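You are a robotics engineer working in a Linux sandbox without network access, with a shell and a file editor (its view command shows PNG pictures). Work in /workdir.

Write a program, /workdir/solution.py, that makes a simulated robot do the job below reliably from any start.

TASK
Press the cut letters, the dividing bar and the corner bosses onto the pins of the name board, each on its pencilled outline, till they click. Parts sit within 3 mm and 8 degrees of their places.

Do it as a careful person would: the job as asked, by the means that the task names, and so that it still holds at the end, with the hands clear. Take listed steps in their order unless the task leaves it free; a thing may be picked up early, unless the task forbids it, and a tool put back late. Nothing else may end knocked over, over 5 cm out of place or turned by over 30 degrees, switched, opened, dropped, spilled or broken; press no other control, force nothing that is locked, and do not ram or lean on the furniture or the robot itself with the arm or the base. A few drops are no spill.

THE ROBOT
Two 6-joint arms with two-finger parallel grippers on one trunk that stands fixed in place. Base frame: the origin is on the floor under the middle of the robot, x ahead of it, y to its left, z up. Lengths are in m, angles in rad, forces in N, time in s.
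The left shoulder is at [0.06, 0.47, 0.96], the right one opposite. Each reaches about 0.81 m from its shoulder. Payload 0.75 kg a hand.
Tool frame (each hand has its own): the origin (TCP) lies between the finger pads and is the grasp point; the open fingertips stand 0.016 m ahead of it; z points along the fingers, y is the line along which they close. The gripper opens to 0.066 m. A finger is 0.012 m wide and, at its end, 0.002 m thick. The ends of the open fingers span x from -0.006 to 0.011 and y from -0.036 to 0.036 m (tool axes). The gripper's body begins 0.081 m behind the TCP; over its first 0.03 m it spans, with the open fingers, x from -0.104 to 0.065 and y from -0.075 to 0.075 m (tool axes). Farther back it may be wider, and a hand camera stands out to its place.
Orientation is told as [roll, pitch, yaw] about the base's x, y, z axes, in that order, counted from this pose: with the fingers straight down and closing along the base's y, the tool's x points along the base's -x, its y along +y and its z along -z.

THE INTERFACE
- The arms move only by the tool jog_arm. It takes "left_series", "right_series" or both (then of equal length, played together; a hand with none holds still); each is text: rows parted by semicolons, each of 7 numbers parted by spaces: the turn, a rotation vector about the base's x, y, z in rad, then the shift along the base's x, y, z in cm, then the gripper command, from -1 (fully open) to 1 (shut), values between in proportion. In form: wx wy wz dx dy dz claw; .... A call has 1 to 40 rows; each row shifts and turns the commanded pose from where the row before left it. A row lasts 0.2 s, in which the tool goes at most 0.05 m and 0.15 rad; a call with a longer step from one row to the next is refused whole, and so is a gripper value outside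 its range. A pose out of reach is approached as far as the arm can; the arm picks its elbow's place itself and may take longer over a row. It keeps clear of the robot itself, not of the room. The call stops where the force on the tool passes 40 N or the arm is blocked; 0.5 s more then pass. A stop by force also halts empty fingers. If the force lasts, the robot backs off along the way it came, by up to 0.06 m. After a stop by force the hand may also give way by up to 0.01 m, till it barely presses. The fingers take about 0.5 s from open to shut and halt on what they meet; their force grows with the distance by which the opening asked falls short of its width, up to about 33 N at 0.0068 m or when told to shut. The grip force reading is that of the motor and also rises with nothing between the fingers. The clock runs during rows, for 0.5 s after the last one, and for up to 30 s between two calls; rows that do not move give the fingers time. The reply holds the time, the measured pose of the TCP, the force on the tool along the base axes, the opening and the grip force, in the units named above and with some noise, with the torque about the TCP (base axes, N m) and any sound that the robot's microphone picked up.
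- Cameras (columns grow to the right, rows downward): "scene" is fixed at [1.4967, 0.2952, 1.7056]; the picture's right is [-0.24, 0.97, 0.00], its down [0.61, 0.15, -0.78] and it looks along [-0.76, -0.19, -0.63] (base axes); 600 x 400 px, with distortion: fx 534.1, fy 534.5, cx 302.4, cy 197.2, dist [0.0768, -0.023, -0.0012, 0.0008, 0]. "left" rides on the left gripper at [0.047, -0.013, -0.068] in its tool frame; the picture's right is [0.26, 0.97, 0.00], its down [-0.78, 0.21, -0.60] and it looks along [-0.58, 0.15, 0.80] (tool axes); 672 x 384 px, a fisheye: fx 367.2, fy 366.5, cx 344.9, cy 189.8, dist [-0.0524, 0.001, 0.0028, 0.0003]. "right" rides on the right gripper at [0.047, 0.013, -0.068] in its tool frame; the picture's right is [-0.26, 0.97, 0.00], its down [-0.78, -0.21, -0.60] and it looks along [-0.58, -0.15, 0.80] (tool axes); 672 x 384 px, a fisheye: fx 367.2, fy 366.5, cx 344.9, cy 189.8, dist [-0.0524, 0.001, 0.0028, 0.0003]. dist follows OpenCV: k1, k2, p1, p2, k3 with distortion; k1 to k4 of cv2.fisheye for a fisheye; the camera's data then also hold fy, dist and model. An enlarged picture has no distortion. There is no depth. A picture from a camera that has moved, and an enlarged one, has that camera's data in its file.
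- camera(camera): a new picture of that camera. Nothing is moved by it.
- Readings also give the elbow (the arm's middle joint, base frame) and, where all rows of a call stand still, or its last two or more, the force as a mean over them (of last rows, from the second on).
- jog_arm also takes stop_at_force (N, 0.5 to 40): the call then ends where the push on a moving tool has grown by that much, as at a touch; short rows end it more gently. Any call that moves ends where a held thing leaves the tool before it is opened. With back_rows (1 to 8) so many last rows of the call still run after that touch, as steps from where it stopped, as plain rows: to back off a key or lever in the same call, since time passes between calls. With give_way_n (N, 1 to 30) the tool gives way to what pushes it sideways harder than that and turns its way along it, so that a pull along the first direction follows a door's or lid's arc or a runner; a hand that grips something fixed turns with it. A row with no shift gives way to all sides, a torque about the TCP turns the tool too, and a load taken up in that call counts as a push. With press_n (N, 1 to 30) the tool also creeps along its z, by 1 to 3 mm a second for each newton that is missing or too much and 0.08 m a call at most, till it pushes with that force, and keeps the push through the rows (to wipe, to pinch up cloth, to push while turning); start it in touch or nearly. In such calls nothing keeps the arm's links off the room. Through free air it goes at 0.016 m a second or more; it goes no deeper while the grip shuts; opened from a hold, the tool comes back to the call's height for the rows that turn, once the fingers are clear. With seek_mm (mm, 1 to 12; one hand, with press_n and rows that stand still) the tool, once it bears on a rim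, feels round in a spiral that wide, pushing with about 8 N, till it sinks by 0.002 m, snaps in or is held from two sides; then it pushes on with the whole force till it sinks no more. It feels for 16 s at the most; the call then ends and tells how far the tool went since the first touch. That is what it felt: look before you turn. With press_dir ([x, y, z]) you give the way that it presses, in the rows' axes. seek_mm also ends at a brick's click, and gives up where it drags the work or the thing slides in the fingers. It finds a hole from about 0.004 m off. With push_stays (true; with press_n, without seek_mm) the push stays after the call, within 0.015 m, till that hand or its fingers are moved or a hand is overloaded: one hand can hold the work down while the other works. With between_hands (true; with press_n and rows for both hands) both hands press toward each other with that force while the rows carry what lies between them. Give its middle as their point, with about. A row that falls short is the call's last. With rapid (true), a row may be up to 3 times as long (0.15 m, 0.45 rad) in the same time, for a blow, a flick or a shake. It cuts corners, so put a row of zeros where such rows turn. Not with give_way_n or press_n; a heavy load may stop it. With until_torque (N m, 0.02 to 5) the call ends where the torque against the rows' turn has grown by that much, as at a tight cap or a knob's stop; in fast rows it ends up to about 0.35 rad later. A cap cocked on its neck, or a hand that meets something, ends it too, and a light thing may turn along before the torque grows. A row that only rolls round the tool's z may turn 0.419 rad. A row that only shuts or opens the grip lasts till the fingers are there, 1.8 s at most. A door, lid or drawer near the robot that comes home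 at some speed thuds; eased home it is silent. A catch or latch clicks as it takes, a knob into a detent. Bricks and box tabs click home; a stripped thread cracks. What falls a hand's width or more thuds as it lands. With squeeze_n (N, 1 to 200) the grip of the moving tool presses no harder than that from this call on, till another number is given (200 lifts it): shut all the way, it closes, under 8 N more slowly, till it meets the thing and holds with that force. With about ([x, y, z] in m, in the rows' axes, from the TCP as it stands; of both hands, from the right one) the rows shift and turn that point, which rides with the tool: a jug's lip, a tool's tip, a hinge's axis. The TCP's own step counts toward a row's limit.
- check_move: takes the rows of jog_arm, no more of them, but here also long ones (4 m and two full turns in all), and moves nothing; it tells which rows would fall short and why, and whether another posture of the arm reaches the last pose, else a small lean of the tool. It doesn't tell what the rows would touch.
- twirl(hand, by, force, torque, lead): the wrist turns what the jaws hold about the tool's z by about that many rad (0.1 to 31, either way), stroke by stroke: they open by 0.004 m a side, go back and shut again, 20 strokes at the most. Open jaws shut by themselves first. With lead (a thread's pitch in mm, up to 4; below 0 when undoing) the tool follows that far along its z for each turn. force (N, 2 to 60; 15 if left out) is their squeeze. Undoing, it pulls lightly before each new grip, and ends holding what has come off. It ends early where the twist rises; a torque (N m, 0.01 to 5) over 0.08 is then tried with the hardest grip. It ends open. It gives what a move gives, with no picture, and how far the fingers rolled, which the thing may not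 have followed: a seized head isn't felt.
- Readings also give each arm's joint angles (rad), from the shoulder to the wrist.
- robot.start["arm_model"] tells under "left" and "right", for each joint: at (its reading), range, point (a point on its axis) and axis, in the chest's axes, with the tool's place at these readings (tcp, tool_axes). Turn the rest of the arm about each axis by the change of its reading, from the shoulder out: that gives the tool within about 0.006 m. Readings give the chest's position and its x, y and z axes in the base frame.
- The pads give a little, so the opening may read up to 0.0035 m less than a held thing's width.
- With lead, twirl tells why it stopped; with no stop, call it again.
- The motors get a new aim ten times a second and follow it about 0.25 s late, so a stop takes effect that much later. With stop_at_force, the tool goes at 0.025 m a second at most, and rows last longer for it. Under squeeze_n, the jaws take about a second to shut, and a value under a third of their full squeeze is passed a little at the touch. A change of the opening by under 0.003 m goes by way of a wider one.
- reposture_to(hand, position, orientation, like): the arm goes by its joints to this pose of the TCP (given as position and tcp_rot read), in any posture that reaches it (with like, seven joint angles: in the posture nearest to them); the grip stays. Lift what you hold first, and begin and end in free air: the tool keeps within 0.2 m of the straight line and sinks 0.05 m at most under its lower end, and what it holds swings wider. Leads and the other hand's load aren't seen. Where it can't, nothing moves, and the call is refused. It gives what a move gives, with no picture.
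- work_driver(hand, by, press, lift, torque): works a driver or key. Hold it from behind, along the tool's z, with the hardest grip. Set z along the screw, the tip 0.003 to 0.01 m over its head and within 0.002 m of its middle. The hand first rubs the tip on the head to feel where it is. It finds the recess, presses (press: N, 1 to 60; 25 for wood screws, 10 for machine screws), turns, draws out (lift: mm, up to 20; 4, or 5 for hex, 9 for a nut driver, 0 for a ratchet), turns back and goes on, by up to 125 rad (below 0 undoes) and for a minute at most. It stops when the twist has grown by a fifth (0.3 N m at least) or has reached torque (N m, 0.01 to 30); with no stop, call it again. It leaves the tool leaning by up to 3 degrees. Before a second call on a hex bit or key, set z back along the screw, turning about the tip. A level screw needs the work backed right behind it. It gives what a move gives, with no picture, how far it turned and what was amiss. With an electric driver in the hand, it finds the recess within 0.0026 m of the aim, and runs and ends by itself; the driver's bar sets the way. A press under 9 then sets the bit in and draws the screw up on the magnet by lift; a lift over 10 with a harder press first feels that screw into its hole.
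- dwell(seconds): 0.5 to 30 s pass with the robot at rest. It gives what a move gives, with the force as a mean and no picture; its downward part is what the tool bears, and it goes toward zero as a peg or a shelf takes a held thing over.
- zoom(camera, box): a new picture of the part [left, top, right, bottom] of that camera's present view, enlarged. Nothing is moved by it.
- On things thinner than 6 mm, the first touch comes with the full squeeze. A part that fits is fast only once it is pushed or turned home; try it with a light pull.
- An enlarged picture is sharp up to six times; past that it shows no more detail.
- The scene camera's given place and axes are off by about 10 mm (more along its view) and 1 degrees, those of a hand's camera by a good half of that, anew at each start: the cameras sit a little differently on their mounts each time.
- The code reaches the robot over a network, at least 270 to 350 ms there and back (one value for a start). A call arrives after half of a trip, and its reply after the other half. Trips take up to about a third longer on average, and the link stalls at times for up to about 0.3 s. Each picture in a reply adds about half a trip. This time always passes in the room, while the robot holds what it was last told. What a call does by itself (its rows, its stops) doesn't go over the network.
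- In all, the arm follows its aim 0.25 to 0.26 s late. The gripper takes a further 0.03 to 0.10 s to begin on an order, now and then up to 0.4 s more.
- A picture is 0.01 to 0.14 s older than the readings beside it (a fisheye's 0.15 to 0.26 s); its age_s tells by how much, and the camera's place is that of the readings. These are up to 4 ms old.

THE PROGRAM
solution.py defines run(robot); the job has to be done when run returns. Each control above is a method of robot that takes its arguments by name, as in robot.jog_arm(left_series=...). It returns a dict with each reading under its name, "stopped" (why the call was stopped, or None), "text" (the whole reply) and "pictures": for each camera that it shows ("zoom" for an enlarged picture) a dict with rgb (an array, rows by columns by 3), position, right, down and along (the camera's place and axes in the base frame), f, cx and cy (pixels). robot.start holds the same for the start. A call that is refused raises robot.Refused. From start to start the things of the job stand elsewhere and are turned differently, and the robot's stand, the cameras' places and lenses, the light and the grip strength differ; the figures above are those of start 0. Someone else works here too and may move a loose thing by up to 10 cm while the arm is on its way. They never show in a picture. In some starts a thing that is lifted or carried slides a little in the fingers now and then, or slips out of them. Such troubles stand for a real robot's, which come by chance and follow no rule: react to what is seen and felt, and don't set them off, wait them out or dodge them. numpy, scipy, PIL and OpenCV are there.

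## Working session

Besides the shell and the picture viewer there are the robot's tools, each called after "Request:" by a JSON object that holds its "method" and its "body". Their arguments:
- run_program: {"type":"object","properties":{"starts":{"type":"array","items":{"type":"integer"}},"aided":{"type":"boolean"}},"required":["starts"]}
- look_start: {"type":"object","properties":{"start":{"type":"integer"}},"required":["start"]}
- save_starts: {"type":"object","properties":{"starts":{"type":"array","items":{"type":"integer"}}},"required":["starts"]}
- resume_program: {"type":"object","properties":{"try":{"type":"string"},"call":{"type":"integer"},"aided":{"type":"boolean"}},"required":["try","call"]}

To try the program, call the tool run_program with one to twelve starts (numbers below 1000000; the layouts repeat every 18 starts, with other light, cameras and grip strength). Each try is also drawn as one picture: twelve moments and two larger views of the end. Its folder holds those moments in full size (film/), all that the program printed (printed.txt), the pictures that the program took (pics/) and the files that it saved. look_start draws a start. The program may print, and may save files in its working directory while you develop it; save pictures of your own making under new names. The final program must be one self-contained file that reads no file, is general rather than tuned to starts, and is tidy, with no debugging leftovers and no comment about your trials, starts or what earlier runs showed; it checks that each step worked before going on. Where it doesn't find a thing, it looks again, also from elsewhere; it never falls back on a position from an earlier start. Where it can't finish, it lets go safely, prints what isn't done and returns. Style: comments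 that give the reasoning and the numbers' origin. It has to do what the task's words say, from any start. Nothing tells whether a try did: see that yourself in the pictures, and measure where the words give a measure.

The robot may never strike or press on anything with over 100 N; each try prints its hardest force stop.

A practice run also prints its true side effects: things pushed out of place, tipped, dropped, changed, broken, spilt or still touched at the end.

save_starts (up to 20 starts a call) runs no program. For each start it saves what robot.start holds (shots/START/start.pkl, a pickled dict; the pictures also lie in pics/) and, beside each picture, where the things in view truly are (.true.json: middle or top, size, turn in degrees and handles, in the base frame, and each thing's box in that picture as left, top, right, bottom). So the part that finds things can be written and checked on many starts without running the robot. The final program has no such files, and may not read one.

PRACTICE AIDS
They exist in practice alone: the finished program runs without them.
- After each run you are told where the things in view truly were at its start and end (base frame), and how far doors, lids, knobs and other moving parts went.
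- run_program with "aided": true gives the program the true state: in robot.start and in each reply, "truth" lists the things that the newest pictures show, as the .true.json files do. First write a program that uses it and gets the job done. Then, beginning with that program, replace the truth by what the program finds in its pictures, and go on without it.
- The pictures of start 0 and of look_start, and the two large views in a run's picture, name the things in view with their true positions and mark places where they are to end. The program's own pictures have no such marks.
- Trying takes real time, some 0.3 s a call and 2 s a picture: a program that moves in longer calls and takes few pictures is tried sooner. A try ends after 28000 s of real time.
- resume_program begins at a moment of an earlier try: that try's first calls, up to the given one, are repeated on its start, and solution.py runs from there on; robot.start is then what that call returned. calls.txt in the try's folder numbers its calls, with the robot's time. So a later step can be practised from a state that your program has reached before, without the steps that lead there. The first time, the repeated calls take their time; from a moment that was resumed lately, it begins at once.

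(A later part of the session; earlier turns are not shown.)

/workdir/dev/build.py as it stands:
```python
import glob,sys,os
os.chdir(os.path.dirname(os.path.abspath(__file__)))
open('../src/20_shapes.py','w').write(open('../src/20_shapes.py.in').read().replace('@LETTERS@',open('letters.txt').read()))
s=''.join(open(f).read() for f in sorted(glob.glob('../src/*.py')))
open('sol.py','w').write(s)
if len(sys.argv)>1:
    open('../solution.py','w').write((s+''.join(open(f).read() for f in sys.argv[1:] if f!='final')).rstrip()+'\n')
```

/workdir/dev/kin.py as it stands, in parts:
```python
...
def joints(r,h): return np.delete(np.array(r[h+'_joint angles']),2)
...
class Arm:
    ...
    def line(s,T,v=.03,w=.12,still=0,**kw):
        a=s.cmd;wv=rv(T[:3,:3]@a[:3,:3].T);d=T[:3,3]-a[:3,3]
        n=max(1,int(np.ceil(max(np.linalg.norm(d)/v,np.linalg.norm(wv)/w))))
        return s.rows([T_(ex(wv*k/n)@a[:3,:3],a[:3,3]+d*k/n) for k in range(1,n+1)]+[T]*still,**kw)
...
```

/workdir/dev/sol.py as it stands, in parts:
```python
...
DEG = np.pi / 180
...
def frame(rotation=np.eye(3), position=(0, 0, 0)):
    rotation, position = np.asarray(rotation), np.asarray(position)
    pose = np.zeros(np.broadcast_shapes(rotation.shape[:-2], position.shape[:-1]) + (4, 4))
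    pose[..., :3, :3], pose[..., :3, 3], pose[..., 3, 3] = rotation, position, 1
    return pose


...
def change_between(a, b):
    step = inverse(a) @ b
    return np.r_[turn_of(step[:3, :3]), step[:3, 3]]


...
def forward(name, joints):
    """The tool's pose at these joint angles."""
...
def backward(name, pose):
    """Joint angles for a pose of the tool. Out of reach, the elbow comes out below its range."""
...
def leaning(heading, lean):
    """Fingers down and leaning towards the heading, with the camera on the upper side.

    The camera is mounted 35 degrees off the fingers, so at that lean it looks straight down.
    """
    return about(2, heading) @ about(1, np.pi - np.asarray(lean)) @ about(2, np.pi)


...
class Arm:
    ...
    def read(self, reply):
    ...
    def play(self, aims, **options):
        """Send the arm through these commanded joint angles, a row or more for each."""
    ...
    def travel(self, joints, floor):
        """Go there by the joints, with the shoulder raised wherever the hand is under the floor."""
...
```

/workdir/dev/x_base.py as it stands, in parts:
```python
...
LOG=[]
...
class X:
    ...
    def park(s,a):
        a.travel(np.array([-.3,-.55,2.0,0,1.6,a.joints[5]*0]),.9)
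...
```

View /workdir/v/a.png

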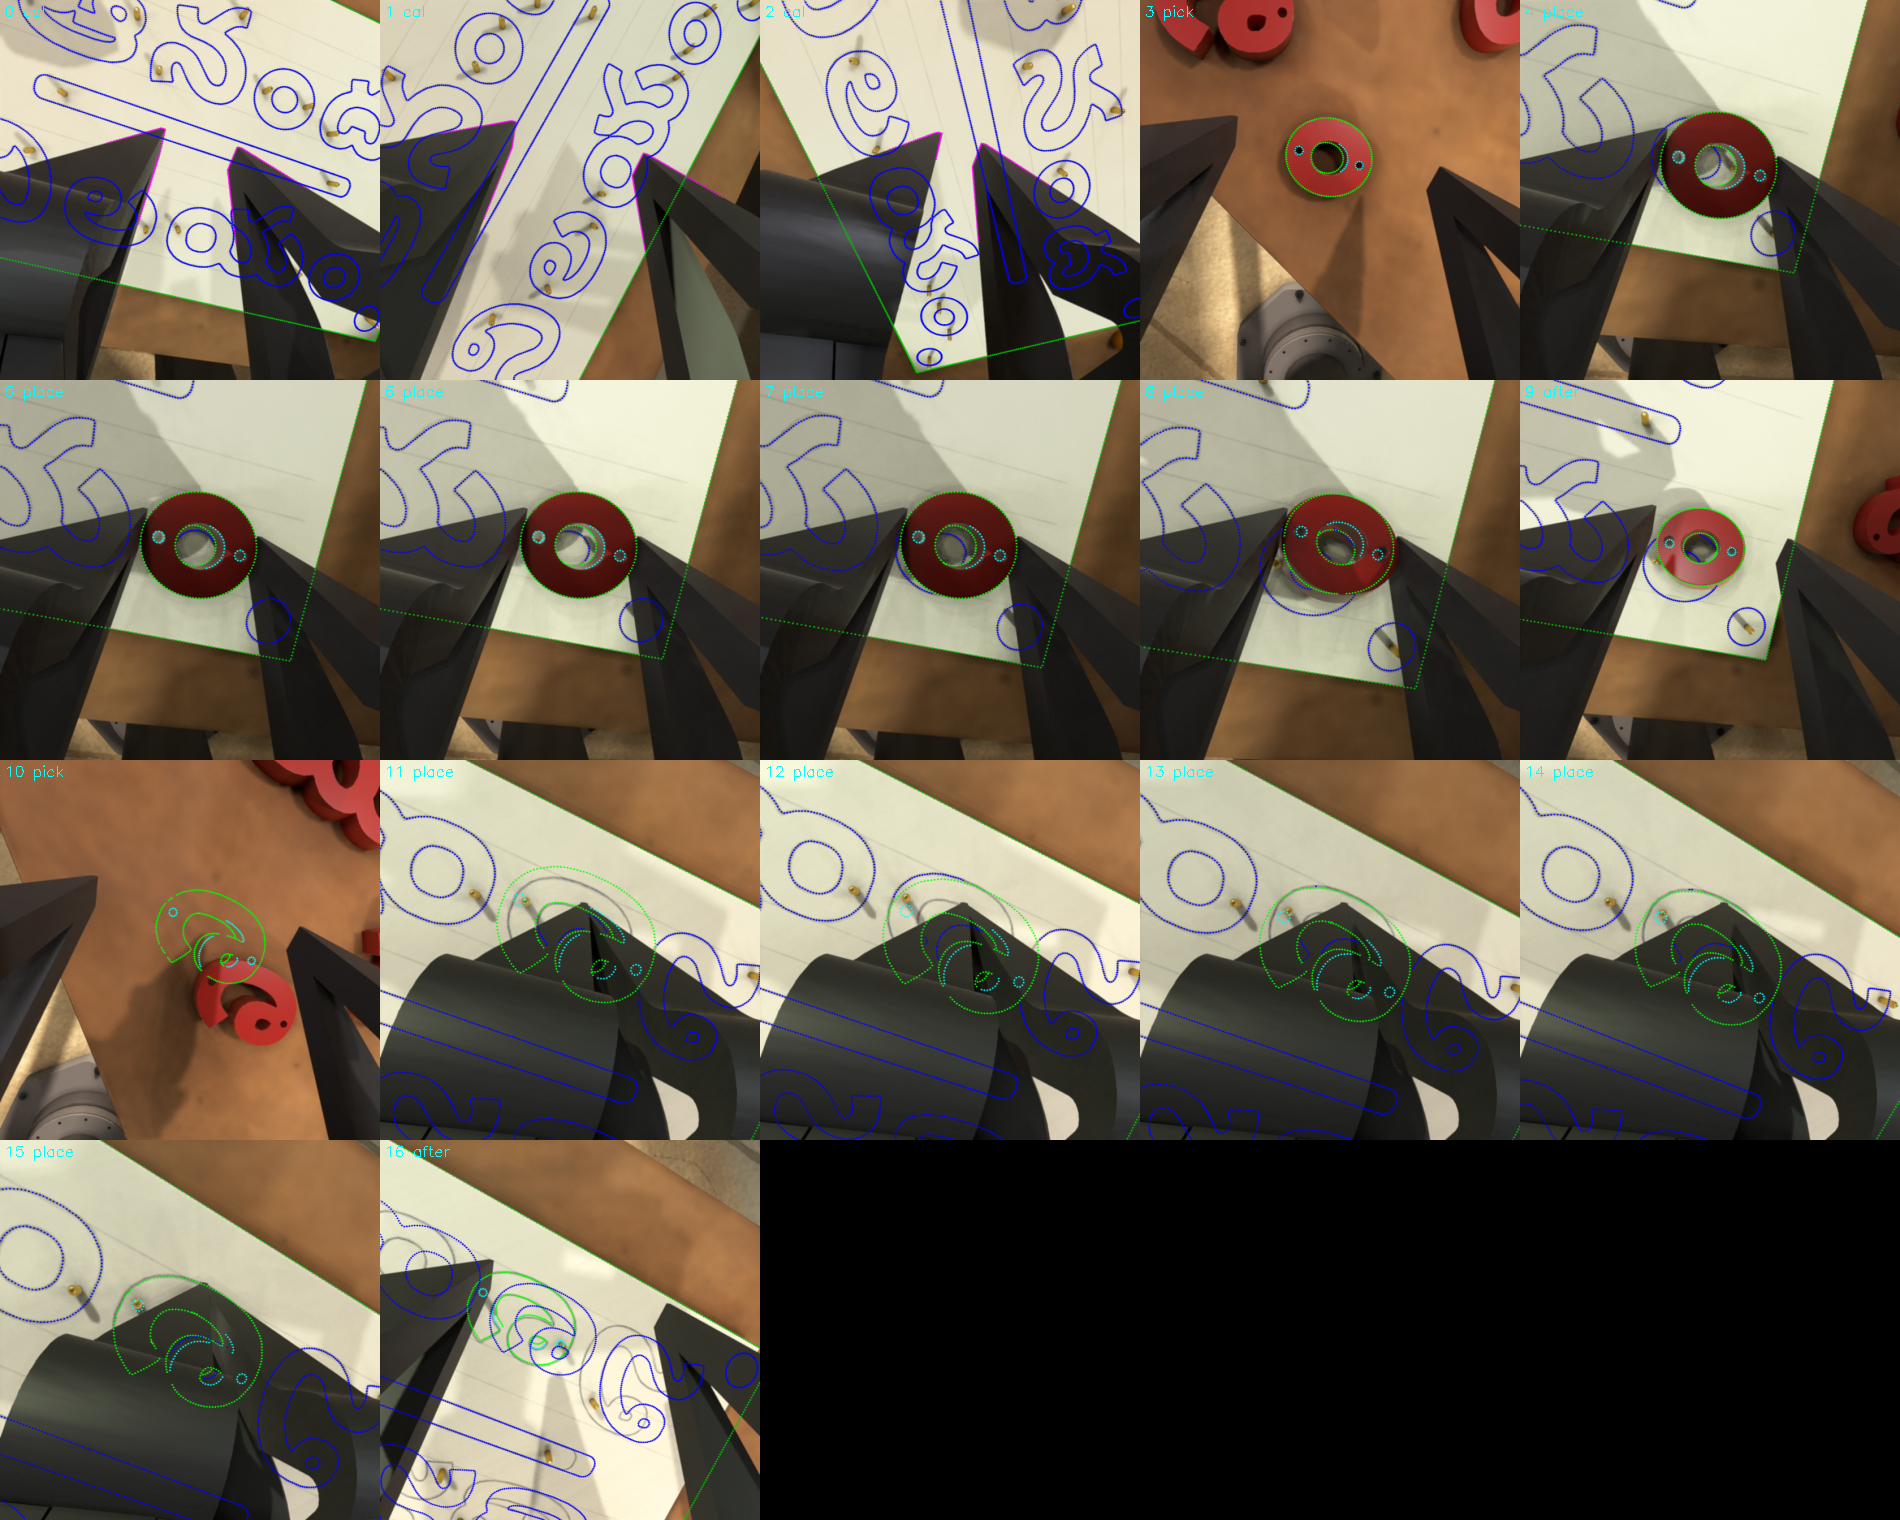

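```bash
cd /workdir/dev && cat > x2.py <<'E'
def main(robot):
    s=X(robot);a=s.arms['left'];s.park(s.arms['right'])
    for k,(p,hd,lean) in enumerate([((.56,.1,.83),-.64+.45,32),((.42,.3,.83),-.44-1.2,25)]):
        q=backward('left',frame(leaning(hd,lean*DEG),p));print(q);a.travel(q,.8)
        aim=a.aim.copy()
        for j in range(6):
            st=[2,6,4,8,6,8][j]*1e-3
            for d in [1]*8+[-1]*12+[1]*8+[-1]*4:
                aim=aim.copy();aim[j]+=d*st;a.play([aim])
                LOG.append(dict(k=k,j=j,aim=aim,q=a.joints.copy(),F=a.force,M=a.reply['left_wrist_torque'],t=a.reply['time']))
E
python3 build.py x_base.py x2.py
```

```text
(no output)
```

Request:
{"method": "run_program", "body": {"starts": [17,3], "aided": true}}

```text
start 17: the program ran to its end; ended at 443 s after 389 calls; force stops 0; side effects: none; picture: runs/010_start17/film.png
truly, at the start (base frame, m): name board middle [0.466, 0.184, 0.75], turned -93.0 degrees; cut letter middle [0.455, -0.115, 0.746], turned -96.0 degrees; cut letter middle [0.484, 0.491, 0.746], turned -116.0 degrees; cut letter middle [0.366, -0.078, 0.746], turned -106.0 degrees; cut letter middle [0.451, -0.038, 0.746], turned -98.0 degrees; cut letter middle [0.625, 0.046, 0.746], turned -106.0 degrees; cut letter middle [0.38, 0.559, 0.746], turned 140.0 degrees; cut letter middle [0.475, 0.606, 0.746], turned -49.0 degrees; cut letter middle [0.371, 0.489, 0.746], turned -55.0 degrees; dividing bar middle [0.496, -0.26, 0.746], turned 174.0 degrees; corner boss middle [0.532, -0.011, 0.748], turned 164.0 degrees; corner boss middle [0.591, -0.16, 0.748], turned 105.0 degrees; corner boss middle [0.498, 0.382, 0.748], turned -165.0 degrees; corner boss middle [0.466,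 0.422, 0.748], turned -84.0 degrees
truly, at the end (base frame, m): name board middle [0.466, 0.184, 0.75], turned -93.0 degrees; cut letter middle [0.455, -0.115, 0.746], turned -96.0 degrees; cut letter middle [0.484, 0.491, 0.746], turned -116.0 degrees; cut letter middle [0.366, -0.078, 0.746], turned -106.0 degrees; cut letter middle [0.451, -0.038, 0.746], turned -98.0 degrees; cut letter middle [0.625, 0.046, 0.746], turned -106.0 degrees; cut letter middle [0.38, 0.559, 0.746], turned 140.0 degrees; cut letter middle [0.475, 0.606, 0.746], turned -49.0 degrees; cut letter middle [0.371, 0.489, 0.746], turned -55.0 degrees; dividing bar middle [0.496, -0.26, 0.746], turned 174.0 degrees; corner boss middle [0.532, -0.011, 0.748], turned 164.0 degrees; corner boss middle [0.591, -0.16, 0.748], turned 105.0 degrees; corner boss middle [0.498, 0.382, 0.748], turned -165.0 degrees; corner boss middle [0.466, 0.422, 0.748], turned -84.0 degrees; set square middle [0.643, 0.376, 0.741], turned 102.0 degrees; paper weight middle [0.715, 0.215, 0.763], turned 90.0 degrees
truly, parts that move: clip jaw turns from 0 (shut) to 40 (open) degrees: -0 at the start, -0 to -0 on the way, -0 at the end
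[ 0.72  0.8   1.21 -0.44  0.69 -2.33]
[0.23 0.36 1.99 0.61 0.82 1.31]
real 194.19210028648376

start 3: the program ran to its end; ended at 439 s after 389 calls; force stops 0; side effects: none; picture: runs/010_start3/film.png
truly, at the start (base frame, m): name board middle [0.424, 0.184, 0.75], turned -93.0 degrees; cut letter middle [0.321, -0.117, 0.746], turned 8.0 degrees; cut letter middle [0.501, 0.459, 0.746], turned 80.0 degrees; cut letter middle [0.431, -0.129, 0.746], turned 20.0 degrees; cut letter middle [0.337, -0.269, 0.746], turned -108.0 degrees; cut letter middle [0.431, -0.032, 0.746], turned -159.0 degrees; cut letter middle [0.337, 0.417, 0.746], turned -26.0 degrees; cut letter middle [0.429, 0.542, 0.746], turned 3.0 degrees; cut letter middle [0.332, 0.544, 0.746], turned 45.0 degrees; dividing bar middle [0.402, -0.183, 0.746], turned 0.0 degrees; corner boss middle [0.319, -0.019, 0.748], turned 8.0 degrees; corner boss middle [0.532, -0.263, 0.748], turned -162.0 degrees; corner boss middle [0.401, 0.418, 0.748], turned 115.0 degrees; corner boss middle [0.497, 0.382, 0.748], turned -149.0 degrees; set square middle [0.593, 0.376, 0.741], turned 102.0 degrees; clip jaw middle [0.57, 0.537, 0.754], turned to -0.0 degrees (shut 0.0, open 40.0)
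truly, at the end (base frame, m): name board middle [0.424, 0.184, 0.75], turned -93.0 degrees; cut letter middle [0.321, -0.117, 0.746], turned 8.0 degrees; cut letter middle [0.501, 0.459, 0.746], turned 80.0 degrees; cut letter middle [0.431, -0.129, 0.746], turned 20.0 degrees; cut letter middle [0.337, -0.269, 0.746], turned -108.0 degrees; cut letter middle [0.431, -0.032, 0.746], turned -159.0 degrees; cut letter middle [0.337, 0.417, 0.746], turned -26.0 degrees; cut letter middle [0.429, 0.542, 0.746], turned 3.0 degrees; cut letter middle [0.332, 0.544, 0.746], turned 45.0 degrees; dividing bar middle [0.402, -0.183, 0.746], turned 0.0 degrees; corner boss middle [0.319, -0.019, 0.748], turned 8.0 degrees; corner boss middle [0.532, -0.263, 0.748], turned -162.0 degrees; corner boss middle [0.401, 0.418, 0.748], turned 115.0 degrees; corner boss middle [0.497, 0.382, 0.748], turned -149.0 degrees; set square middle [0.593, 0.376, 0.741], turned 102.0 degrees; paper weight middle [0.665, 0.215, 0.763], turned 90.0 degrees
truly, parts that move: clip jaw turns from 0 (shut) to 40 (open) degrees: -0 at the start, -0 to -0 on the way, -0 at the end
[ 0.72  0.8   1.21 -0.44  0.69 -2.33]
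[0.23 0.36 1.99 0.61 0.82 1.31]
real 195.73362374305725
```

```bash
cd /workdir/dev; ls -l --time-style=full-iso ../runs/010_start17/ ../runs/010_start3 | grep -E "solution|D.pkl|film.png"; cat > p1.py <<'E'
import pickle,numpy as np,cv2
def plot(series,w=320,h=230,title='',dots=True):
    im=np.full((h,w,3),255,np.uint8);X=np.concatenate([s[0] for s in series]);Y=np.concatenate([s[1] for s in series])
    x0,x1,y0,y1=X.min(),X.max()+1e-9,Y.min(),Y.max()+1e-9
    cols=[(200,0,0),(0,140,0),(0,0,220),(0,160,200),(180,0,180),(90,90,90)]
    f=lambda x,y:(int(10+(x-x0)/(x1-x0)*(w-20)),int(h-10-(y-y0)/(y1-y0)*(h-34)))
    if y0<0<y1:cv2.line(im,f(x0,0),f(x1,0),(200,200,200),1)
    for k,(x,y) in enumerate(series):
        P=[f(a,b) for a,b in zip(x,y)];cv2.polylines(im,[np.array(P)],False,cols[k%6],1,cv2.LINE_AA)
        if dots:
            for p in P:cv2.circle(im,p,2,cols[k%6],-1)
    cv2.putText(im,'%s x%.0f..%.0f y%.1f..%.1f'%(title,x0,x1,y0,y1),(3,13),0,.42,(0,0,0),1);cv2.rectangle(im,(0,0),(w-1,h-1),(0,0,0));return im
if __name__=='__main__':
  rows=[]
  for r in('010_start17','010_start3'):
    L=pickle.load(open(f'../runs/{r}/D.pkl','rb'))
    for k in(0,1):
        row=[]
        for j in range(6):
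            S=[l for l in L if l['k']==k and l['j']==j];A=np.array([l['aim'] for l in S])*1e3;Q=np.array([l['q'] for l in S])*1e3
            x=A[:,j]-A[-1,j];row.append(plot([(x,Q[:,j]-A[-1,j])],title='j%d'%j))
            print(r,k,j,'others range',np.ptp(Q,axis=0).round(1),'e',(Q-A)[[7,19,27],j].round(1))
        rows.append(np.hstack(row))
  cv2.imwrite('../v/a.png',np.vstack(rows))
E
python3 p1.py
```

```text
-rw-r--r-- 1 agent agent  104595 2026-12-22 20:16:15.238025552 +0000 D.pkl
-rw-r--r-- 1 agent agent 1533390 1970-01-01 00:00:00.000000000 +0000 film.png
-rw-r--r-- 1 agent agent   52389 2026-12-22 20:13:00.020075732 +0000 solution.py
-rw-r--r-- 1 agent agent  104595 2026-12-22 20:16:16.750113274 +0000 D.pkl
-rw-r--r-- 1 agent agent 1579924 1970-01-01 00:00:00.000000000 +0000 film.png
-rw-r--r-- 1 agent agent   52389 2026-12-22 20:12:59.810695112 +0000 solution.py
010_start17 0 0 others range [21.4  2.4  5.5  9.1  7.5 13. ] e [-0.1  3.1  0.2]
010_start17 0 1 others range [ 1.3 37.6  5.5 13.7 11.5 14.6] e [ 6.9 50.8  5. ]
010_start17 0 2 others range [ 0.9  4.7 47.3 11.9 13.9  9.1] e [-14.4 -13.7 -24.1]
010_start17 0 3 others range [ 1.9  3.9 10.4 97.3 16.4 14.1] e [23.7 22.4 13.3]
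010_start17 0 4 others range [ 3.3  1.4  7.8 11.2 59.  10.4] e [25.3 42.7 36.6]
010_start17 0 5 others range [ 2.2  2.1  6.9 12.8 13.9 78.3] e [-29.4  -8.3 -27. ]
010_start17 1 0 others range [15.8  2.4  5.6  5.1  7.  10.8] e [ 5.3 13.6  4.2]
010_start17 1 1 others range [ 3.5 38.1  3.1  6.1  7.5  9.6] e [-15.6  20.5 -17.1]
010_start17 1 2 others range [ 2.6  5.8 29.   8.5 12.5  9.2] e [ 0.7 20.8  2.1]
010_start17 1 3 others range [ 2.   2.5  3.6 95.5  9.9  8.8] e [-28.2 -27.5 -30.7]
010_start17 1 4 others range [ 2.5  2.5  4.4 10.9 66.4 14.3] e [-6.3  0.3 -5.2]
010_start17 1 5 others range [ 1.1  1.6  3.9 10.1  6.6 91.5] e [28.9 33.5 28. ]
010_start3 0 0 others range [19.4  4.5  7.9 11.6  9.1 13.5] e [-1.1  3.8 -0.9]
010_start3 0 1 others range [ 1.3 34.7  6.3 10.2 13.4  9.3] e [ 3.7 52.   3.5]
010_start3 0 2 others range [ 0.9  3.9 45.4 11.4 15.7 13.8] e [-22.  -18.5 -23. ]
010_start3 0 3 others range [ 0.7  2.1  5.9 80.7 10.5 10.3] e [ 9.7 25.2  7.4]
010_start3 0 4 others range [ 0.9  1.5  7.1  9.1 61.8  9.5] e [34.3 48.1 29.7]
010_start3 0 5 others range [ 1.1  0.7  5.  11.3  8.3 93.3] e [-22.6 -19.4 -26.6]
010_start3 1 0 others range [15.9  4.6  2.2  5.9  4.4 11.3] e [ 3.9 12.6  6.6]
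010_start3 1 1 others range [ 2.2 34.4  3.1 11.6  8.  14.5] e [-18.8  19.8 -17.7]
010_start3 1 2 others range [ 1.5  5.9 43.4  8.7  7.5 13.5] e [ 3.   8.6 -0.4]
010_start3 1 3 others range [ 2.1  3.6  5.5 77.5  7.5 15.4] e [-40.5 -21.8 -34.4]
010_start3 1 4 others range [ 2.8  2.4  2.9  9.  56.9  9.4] e [-10.1   6.3  -2.5]
010_start3 1 5 others range [ 3.3  1.6  2.   9.1  5.4 92.6] e [31.6 35.7 29. ]
```

View /workdir/v/a.png

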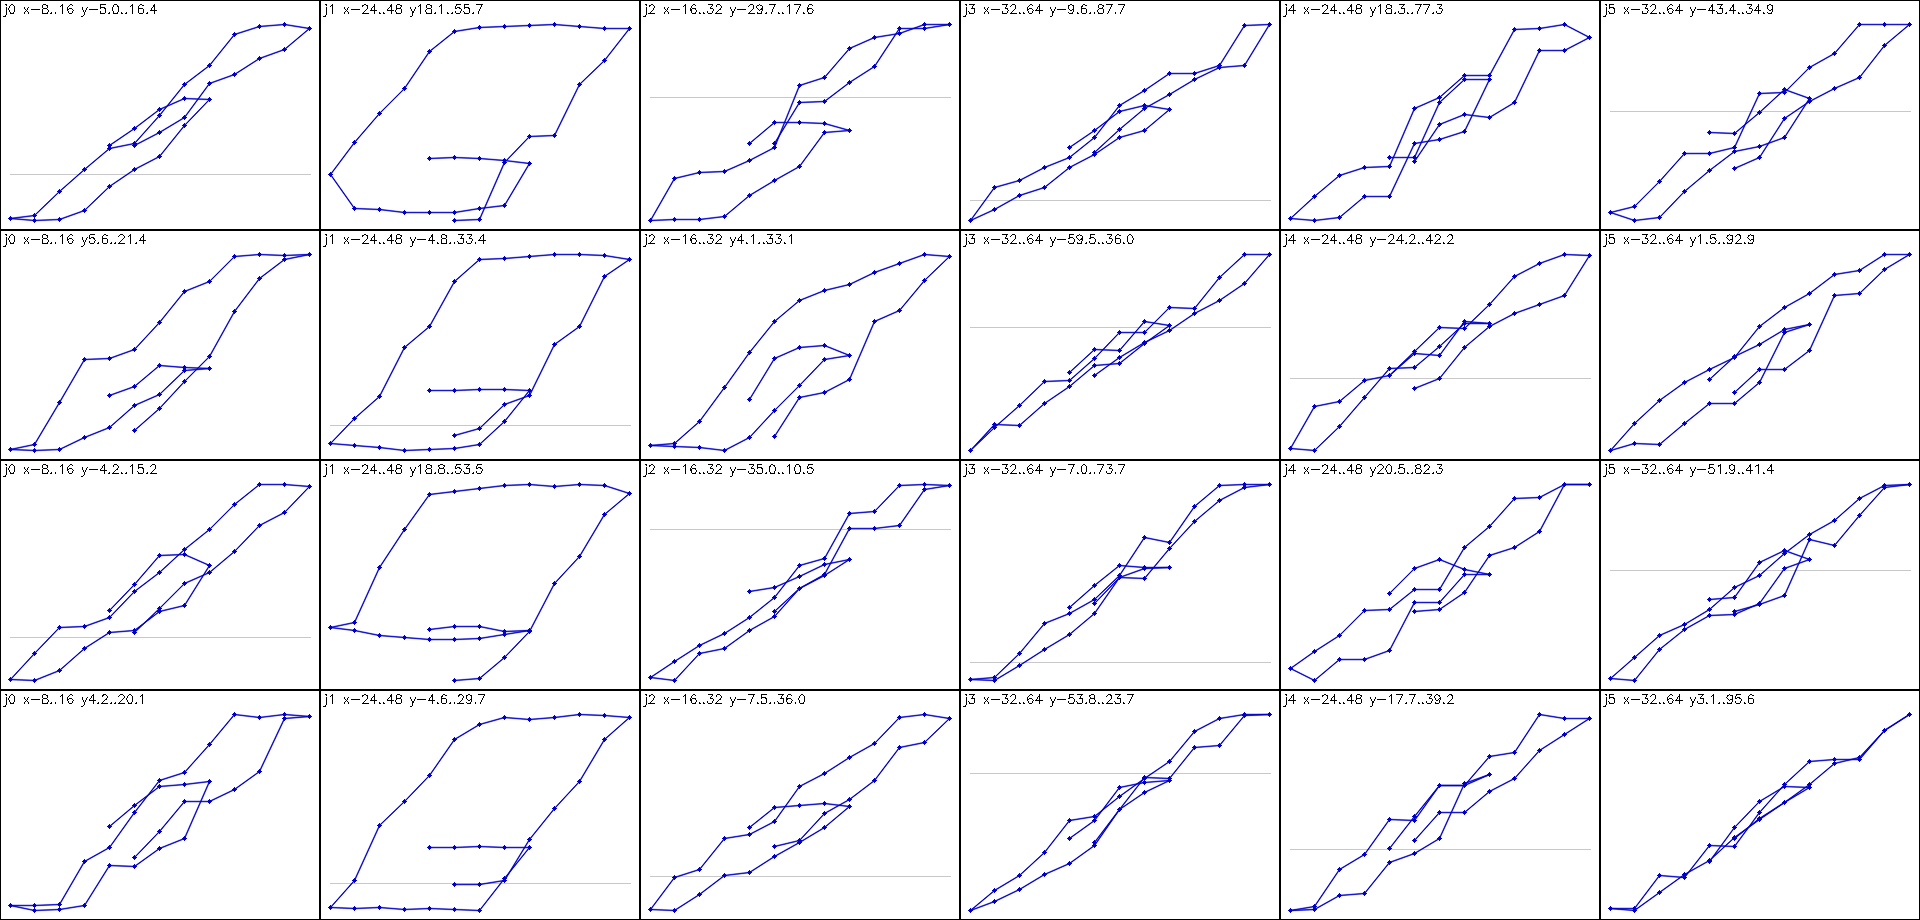

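```bash
cd /workdir/dev && cat > p2.py <<'E'
from p1 import *
L=pickle.load(open('../runs/010_start17/D.pkl','rb'));rows=[]
S=[l for l in L if l['k']==0];A=np.array([l['aim'] for l in S])*1e3;Q=np.array([l['q'] for l in S])*1e3;t=np.array([l['t'] for l in S])
for j in range(6):rows.append(plot([(t,(Q-A)[:,j])],1900,170,'j%d'%j))
cv2.imwrite('../v/a.png',np.vstack(rows))
E
python3 p2.py
```

```text
(no output)
```

View /workdir/v/a.png

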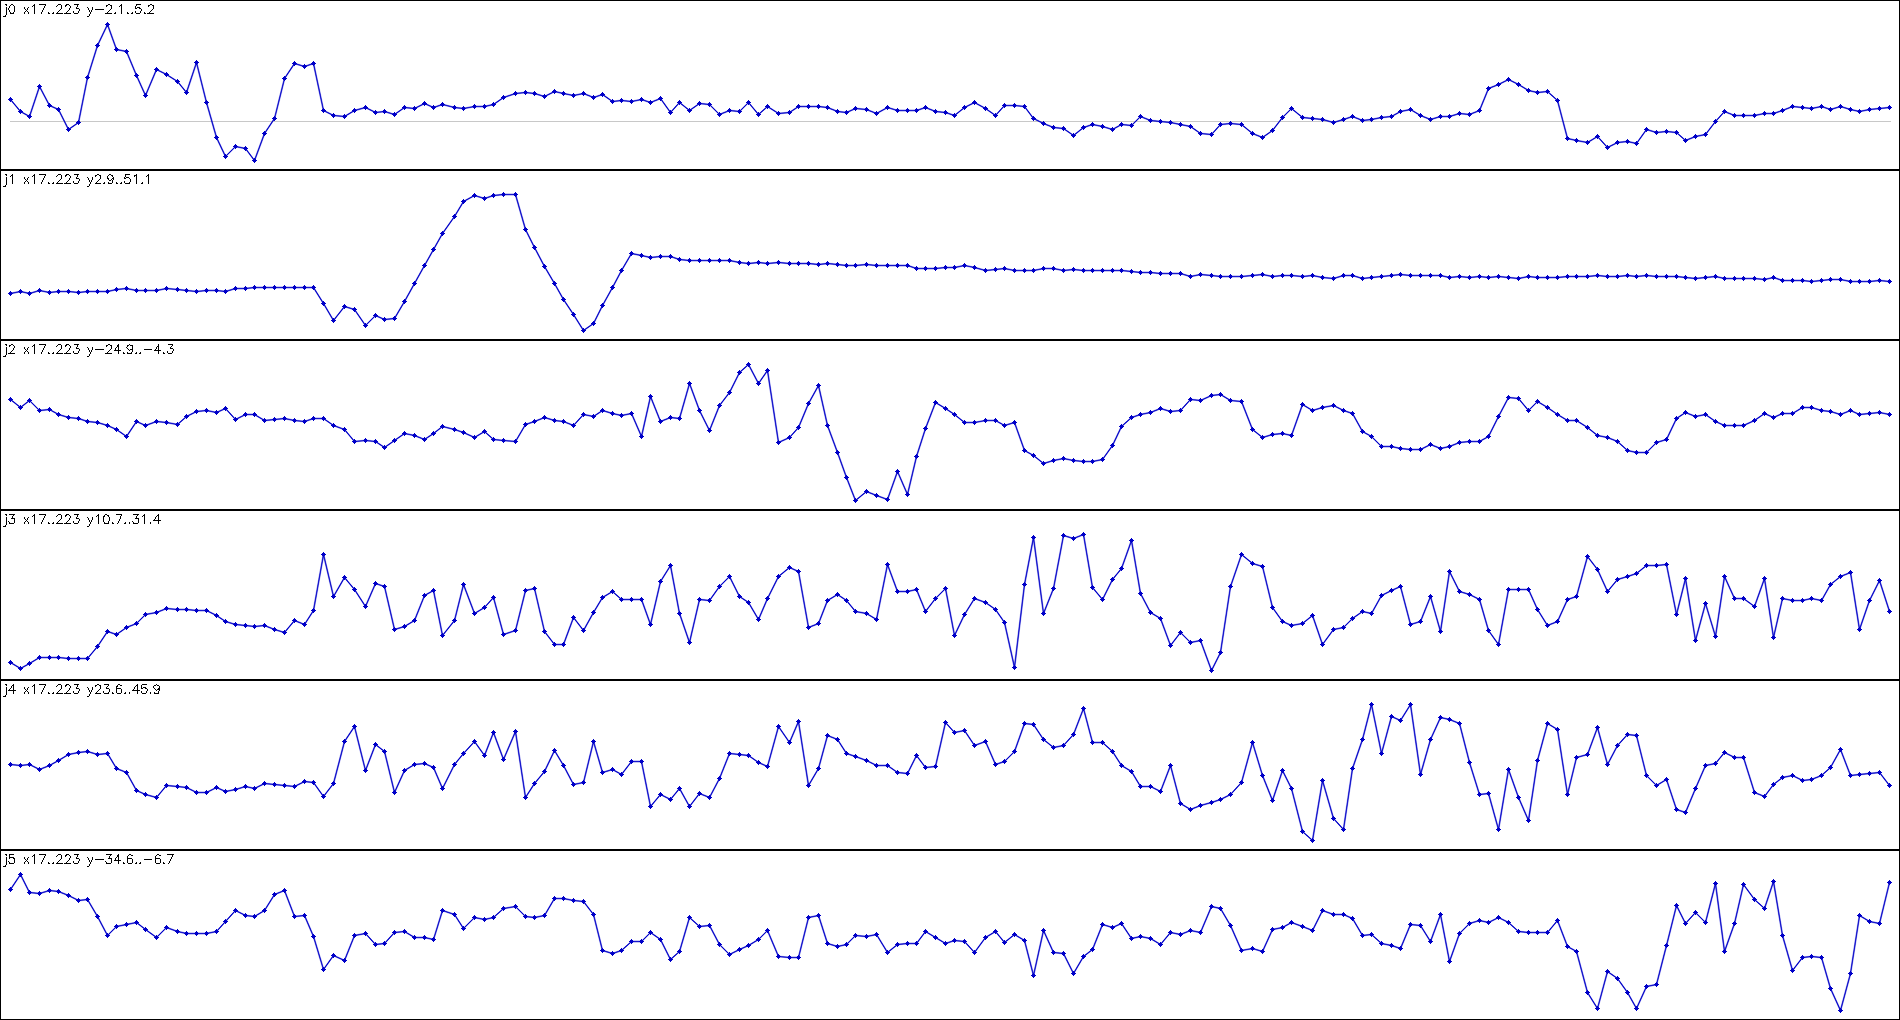

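```bash
cd /workdir/dev && cat > x3.py <<'E'
def main(robot):
    s=X(robot);a=s.arms['left'];s.park(s.arms['right'])
    p,hd,lean=(.56,.1,.83),-.64+.45,32
    q=backward('left',frame(leaning(hd,lean*DEG),p));print(q);a.travel(q,.8)
    aim=a.aim.copy()
    def rec(tag):LOG.append(dict(tag=tag,aim=a.aim.copy(),q=a.joints.copy(),F=a.force,M=a.reply['left_wrist_torque'],t=a.reply['time']))
    def dw():a.read(robot.dwell(seconds=.5));rec('dw')
    for i in range(14):dw()
    for i in range(14):a.play([a.aim]);rec('still')
    e=np.eye(6)
    for i in range(10):a.play([a.aim+e[1]*.006*(-1)**i]);rec('step');dw();dw()
    for i in range(20):a.play(np.linspace(a.aim,a.aim+e[1]*.006*(-1)**i,7)[1:]);rec('slow')
    for i in range(20):a.play([a.aim+e[1]*.001*(-1)**i]);rec('tiny')
    for i in range(20):a.play([a.aim+e[0]*.0002*(-1)**i]);rec('micro')
    for i in range(20):a.play([a.aim+e[1]*.02*(-1)**i]);rec('big')
    for i in range(14):dw()
E
python3 build.py x_base.py x3.py
```

```text
(no output)
```

Request:
{"method": "run_program", "body": {"starts": [17,1], "aided": true}}

```text
start 17: the program ran to its end; ended at 213 s after 155 calls; force stops 0; side effects: none; picture: runs/011_start17/film.png
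truly, at the start (base frame, m): name board middle [0.466, 0.184, 0.75], turned -93.0 degrees; cut letter middle [0.455, -0.115, 0.746], turned -96.0 degrees; cut letter middle [0.484, 0.491, 0.746], turned -116.0 degrees; cut letter middle [0.366, -0.078, 0.746], turned -106.0 degrees; cut letter middle [0.451, -0.038, 0.746], turned -98.0 degrees; cut letter middle [0.625, 0.046, 0.746], turned -106.0 degrees; cut letter middle [0.38, 0.559, 0.746], turned 140.0 degrees; cut letter middle [0.475, 0.606, 0.746], turned -49.0 degrees; cut letter middle [0.371, 0.489, 0.746], turned -55.0 degrees; dividing bar middle [0.496, -0.26, 0.746], turned 174.0 degrees; corner boss middle [0.532, -0.011, 0.748], turned 164.0 degrees; corner boss middle [0.591, -0.16, 0.748], turned 105.0 degrees; corner boss middle [0.498, 0.382, 0.748], turned -165.0 degrees; corner boss middle [0.466, 0.422, 0.748], turned -84.0 degrees
truly, at the end (base frame, m): name board middle [0.466, 0.184, 0.75], turned -93.0 degrees; cut letter middle [0.455, -0.115, 0.746], turned -96.0 degrees; cut letter middle [0.484, 0.491, 0.746], turned -116.0 degrees; cut letter middle [0.366, -0.078, 0.746], turned -106.0 degrees; cut letter middle [0.451, -0.038, 0.746], turned -98.0 degrees; cut letter middle [0.625, 0.046, 0.746], turned -106.0 degrees; cut letter middle [0.38, 0.559, 0.746], turned 140.0 degrees; cut letter middle [0.475, 0.606, 0.746], turned -49.0 degrees; cut letter middle [0.371, 0.489, 0.746], turned -55.0 degrees; dividing bar middle [0.496, -0.26, 0.746], turned 174.0 degrees; corner boss middle [0.532, -0.011, 0.748], turned 164.0 degrees; corner boss middle [0.591, -0.16, 0.748], turned 105.0 degrees; corner boss middle [0.498, 0.382, 0.748], turned -165.0 degrees; corner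 boss middle [0.466, 0.422, 0.748], turned -84.0 degrees; paper weight middle [0.715, 0.215, 0.763], turned 90.0 degrees; set square middle [0.643, 0.376, 0.741], turned 102.0 degrees
[ 0.72  0.8   1.21 -0.44  0.69 -2.33]
real 95.49652767181396

start 1: the program ran to its end; ended at 208 s after 155 calls; force stops 0; side effects: none; picture: runs/011_start1/film.png
truly, at the start (base frame, m): name board middle [0.564, 0.143, 0.75], turned -89.0 degrees; cut letter middle [0.554, -0.292, 0.746], turned -121.0 degrees; cut letter middle [0.423, 0.479, 0.746], turned -84.0 degrees; cut letter middle [0.464, -0.268, 0.746], turned 107.0 degrees; cut letter middle [0.53, -0.084, 0.746], turned -94.0 degrees; cut letter middle [0.624, -0.086, 0.746], turned 116.0 degrees; cut letter middle [0.51, 0.53, 0.746], turned 179.0 degrees; cut letter middle [0.656, 0.37, 0.746], turned 83.0 degrees; cut letter middle [0.503, 0.347, 0.746], turned 155.0 degrees; dividing bar middle [0.517, -0.193, 0.746], turned -11.0 degrees; corner boss middle [0.43, -0.124, 0.748], turned 133.0 degrees; corner boss middle [0.425, 0.007, 0.748], turned -59.0 degrees; corner boss middle [0.595, 0.458, 0.748], turned 73.0 degrees; corner boss middle [0.442, 0.553, 0.748], turned -22.0 degrees; clip jaw middle [0.67, 0.487, 0.754], turned to -0.0 degrees (shut 0.0, open 40.0); set square middle [0.693, 0.326, 0.741], turned 102.0 degrees
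truly, at the end (base frame, m): name board middle [0.564, 0.143, 0.75], turned -89.0 degrees; cut letter middle [0.554, -0.292, 0.746], turned -121.0 degrees; cut letter middle [0.423, 0.479, 0.746], turned -84.0 degrees; cut letter middle [0.464, -0.268, 0.746], turned 107.0 degrees; cut letter middle [0.53, -0.084, 0.746], turned -94.0 degrees; cut letter middle [0.624, -0.086, 0.746], turned 116.0 degrees; cut letter middle [0.51, 0.53, 0.746], turned 179.0 degrees; cut letter middle [0.656, 0.37, 0.746], turned 83.0 degrees; cut letter middle [0.503, 0.347, 0.746], turned 155.0 degrees; dividing bar middle [0.517, -0.193, 0.746], turned -11.0 degrees; corner boss middle [0.43, -0.124, 0.748], turned 133.0 degrees; corner boss middle [0.425, 0.007, 0.748], turned -59.0 degrees; corner boss middle [0.595, 0.458, 0.748], turned 73.0 degrees; corner boss middle [0.442, 0.553, 0.748], turned -22.0 degrees; paper weight middle [0.765, 0.165, 0.763], turned 90.0 degrees; set square middle [0.693, 0.326, 0.741], turned 102.0 degrees
truly, parts that move: clip jaw turns from 0 (shut) to 40 (open) degrees: -0 at the start, -0 to -0 on the way, -0 at the end
[ 0.72  0.8   1.21 -0.44  0.69 -2.33]
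real 94.92338967323303
```

```bash
cd /workdir/dev && cat > p2.py <<'E'
from p1 import *
rows=[]
for r in('011_start17','011_start1'):
  S=pickle.load(open(f'../runs/{r}/D.pkl','rb'))
  A=np.array([l['aim'] for l in S])*1e3;Q=np.array([l['q'] for l in S])*1e3;t=np.arange(len(S))
  for j in range(6):rows.append(plot([(t,Q[:,j]-Q[0,j])],1900,125,'j%d'%j))
cv2.imwrite('../v/a.png',np.vstack(rows))
E
python3 p2.py
```

```text
(no output)
```

View /workdir/v/a.png

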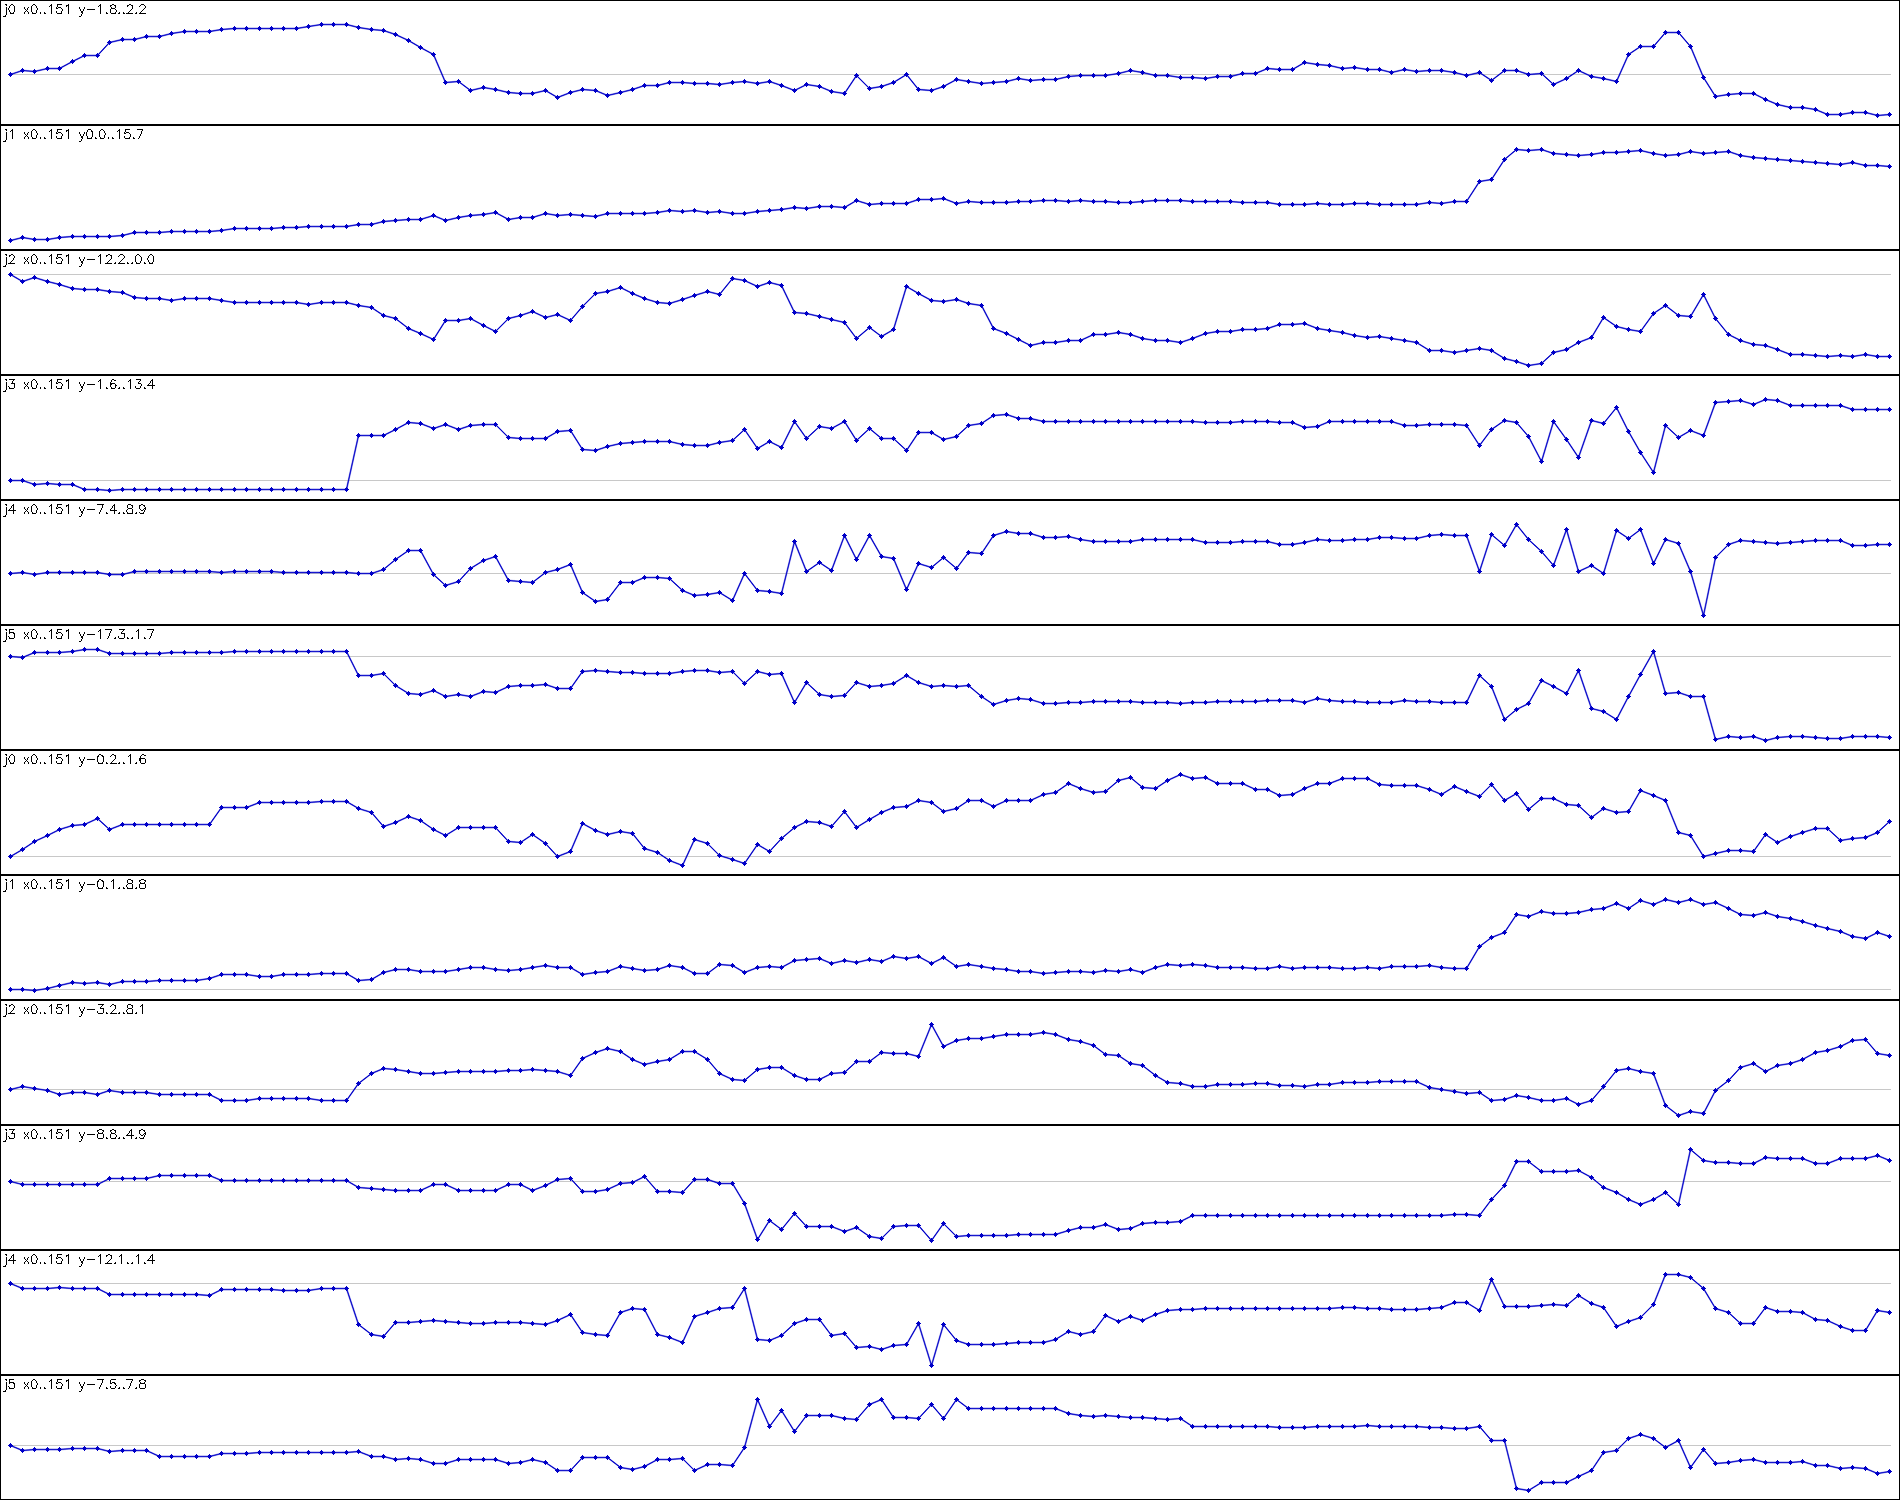

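```bash
cd /workdir/dev && cat > p3.py <<'E'
from p1 import *;from sol import *
np.set_printoptions(suppress=True,linewidth=200,precision=2)
def jac(q):
    T=forward('left',q);R=T[:3,:3]
    return np.array([np.r_[R@c[:3],R@c[3:]] for c in(change_between(T,n)/1e-5 for n in forward('left',q+1e-5*np.eye(6)))])
def taus(S):return np.array([jac(l['q'])@np.r_[l['M'],l['F']] for l in S])
for r in('010_start17','010_start3'):
  L=pickle.load(open(f'../runs/{r}/D.pkl','rb'))
  for k in(0,1):
    S=[l for l in L if l['k']==k];T=taus(S);E=np.array([l['q']-l['aim'] for l in S])
    out=[]
    for j in range(6):
        c=np.polyfit(E[:,j],T[:,j],1);out.append((c[0],-c[1]/c[0]*1e3,np.std(T[:,j]-np.polyval(c,E[:,j]))))
    print(r,k,np.array(out).T)
rows=[]
for r in('011_start17',):
  S=pickle.load(open(f'../runs/{r}/D.pkl','rb'));T=taus(S);E=np.array([l['q']-l['aim'] for l in S]);t=np.arange(len(S))
  for j,k in enumerate([100,200,100,20,20,20]):rows.append(plot([(t,T[:,j]-T[:,j].mean()),(t,k*(E[:,j]-E[:,j].mean()))],1900,200,'j%d'%j))
cv2.imwrite('../v/a.png',np.vstack(rows))
E
python3 p3.py
```

```text
010_start17 0 [[ -1.65  50.33  85.84   6.47  99.41   2.14]
 [ 42.64  18.72 -14.37  16.7   35.61 -19.76]
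 [  0.47   0.75   1.43   0.11   0.74   0.03]]
010_start17 1 [[  9.46  50.63 159.04   8.55  80.47   2.53]
 [ 11.21  -3.39   7.21 -23.05  -0.77  32.4 ]
 [  0.32   0.43   0.96   0.16   0.44   0.03]]
010_start3 0 [[ 79.59  45.39 180.44   9.   113.31   4.55]
 [  1.65  18.34 -19.61  16.29  40.25 -19.49]
 [  0.41   0.7    1.27   0.11   0.61   0.04]]
010_start3 1 [[ 37.27  44.17 246.21  20.16  54.76   3.44]
 [  9.25  -5.34   4.94 -26.64   1.53  30.02]
 [  0.29   0.39   0.75   0.13   0.38   0.04]]
```

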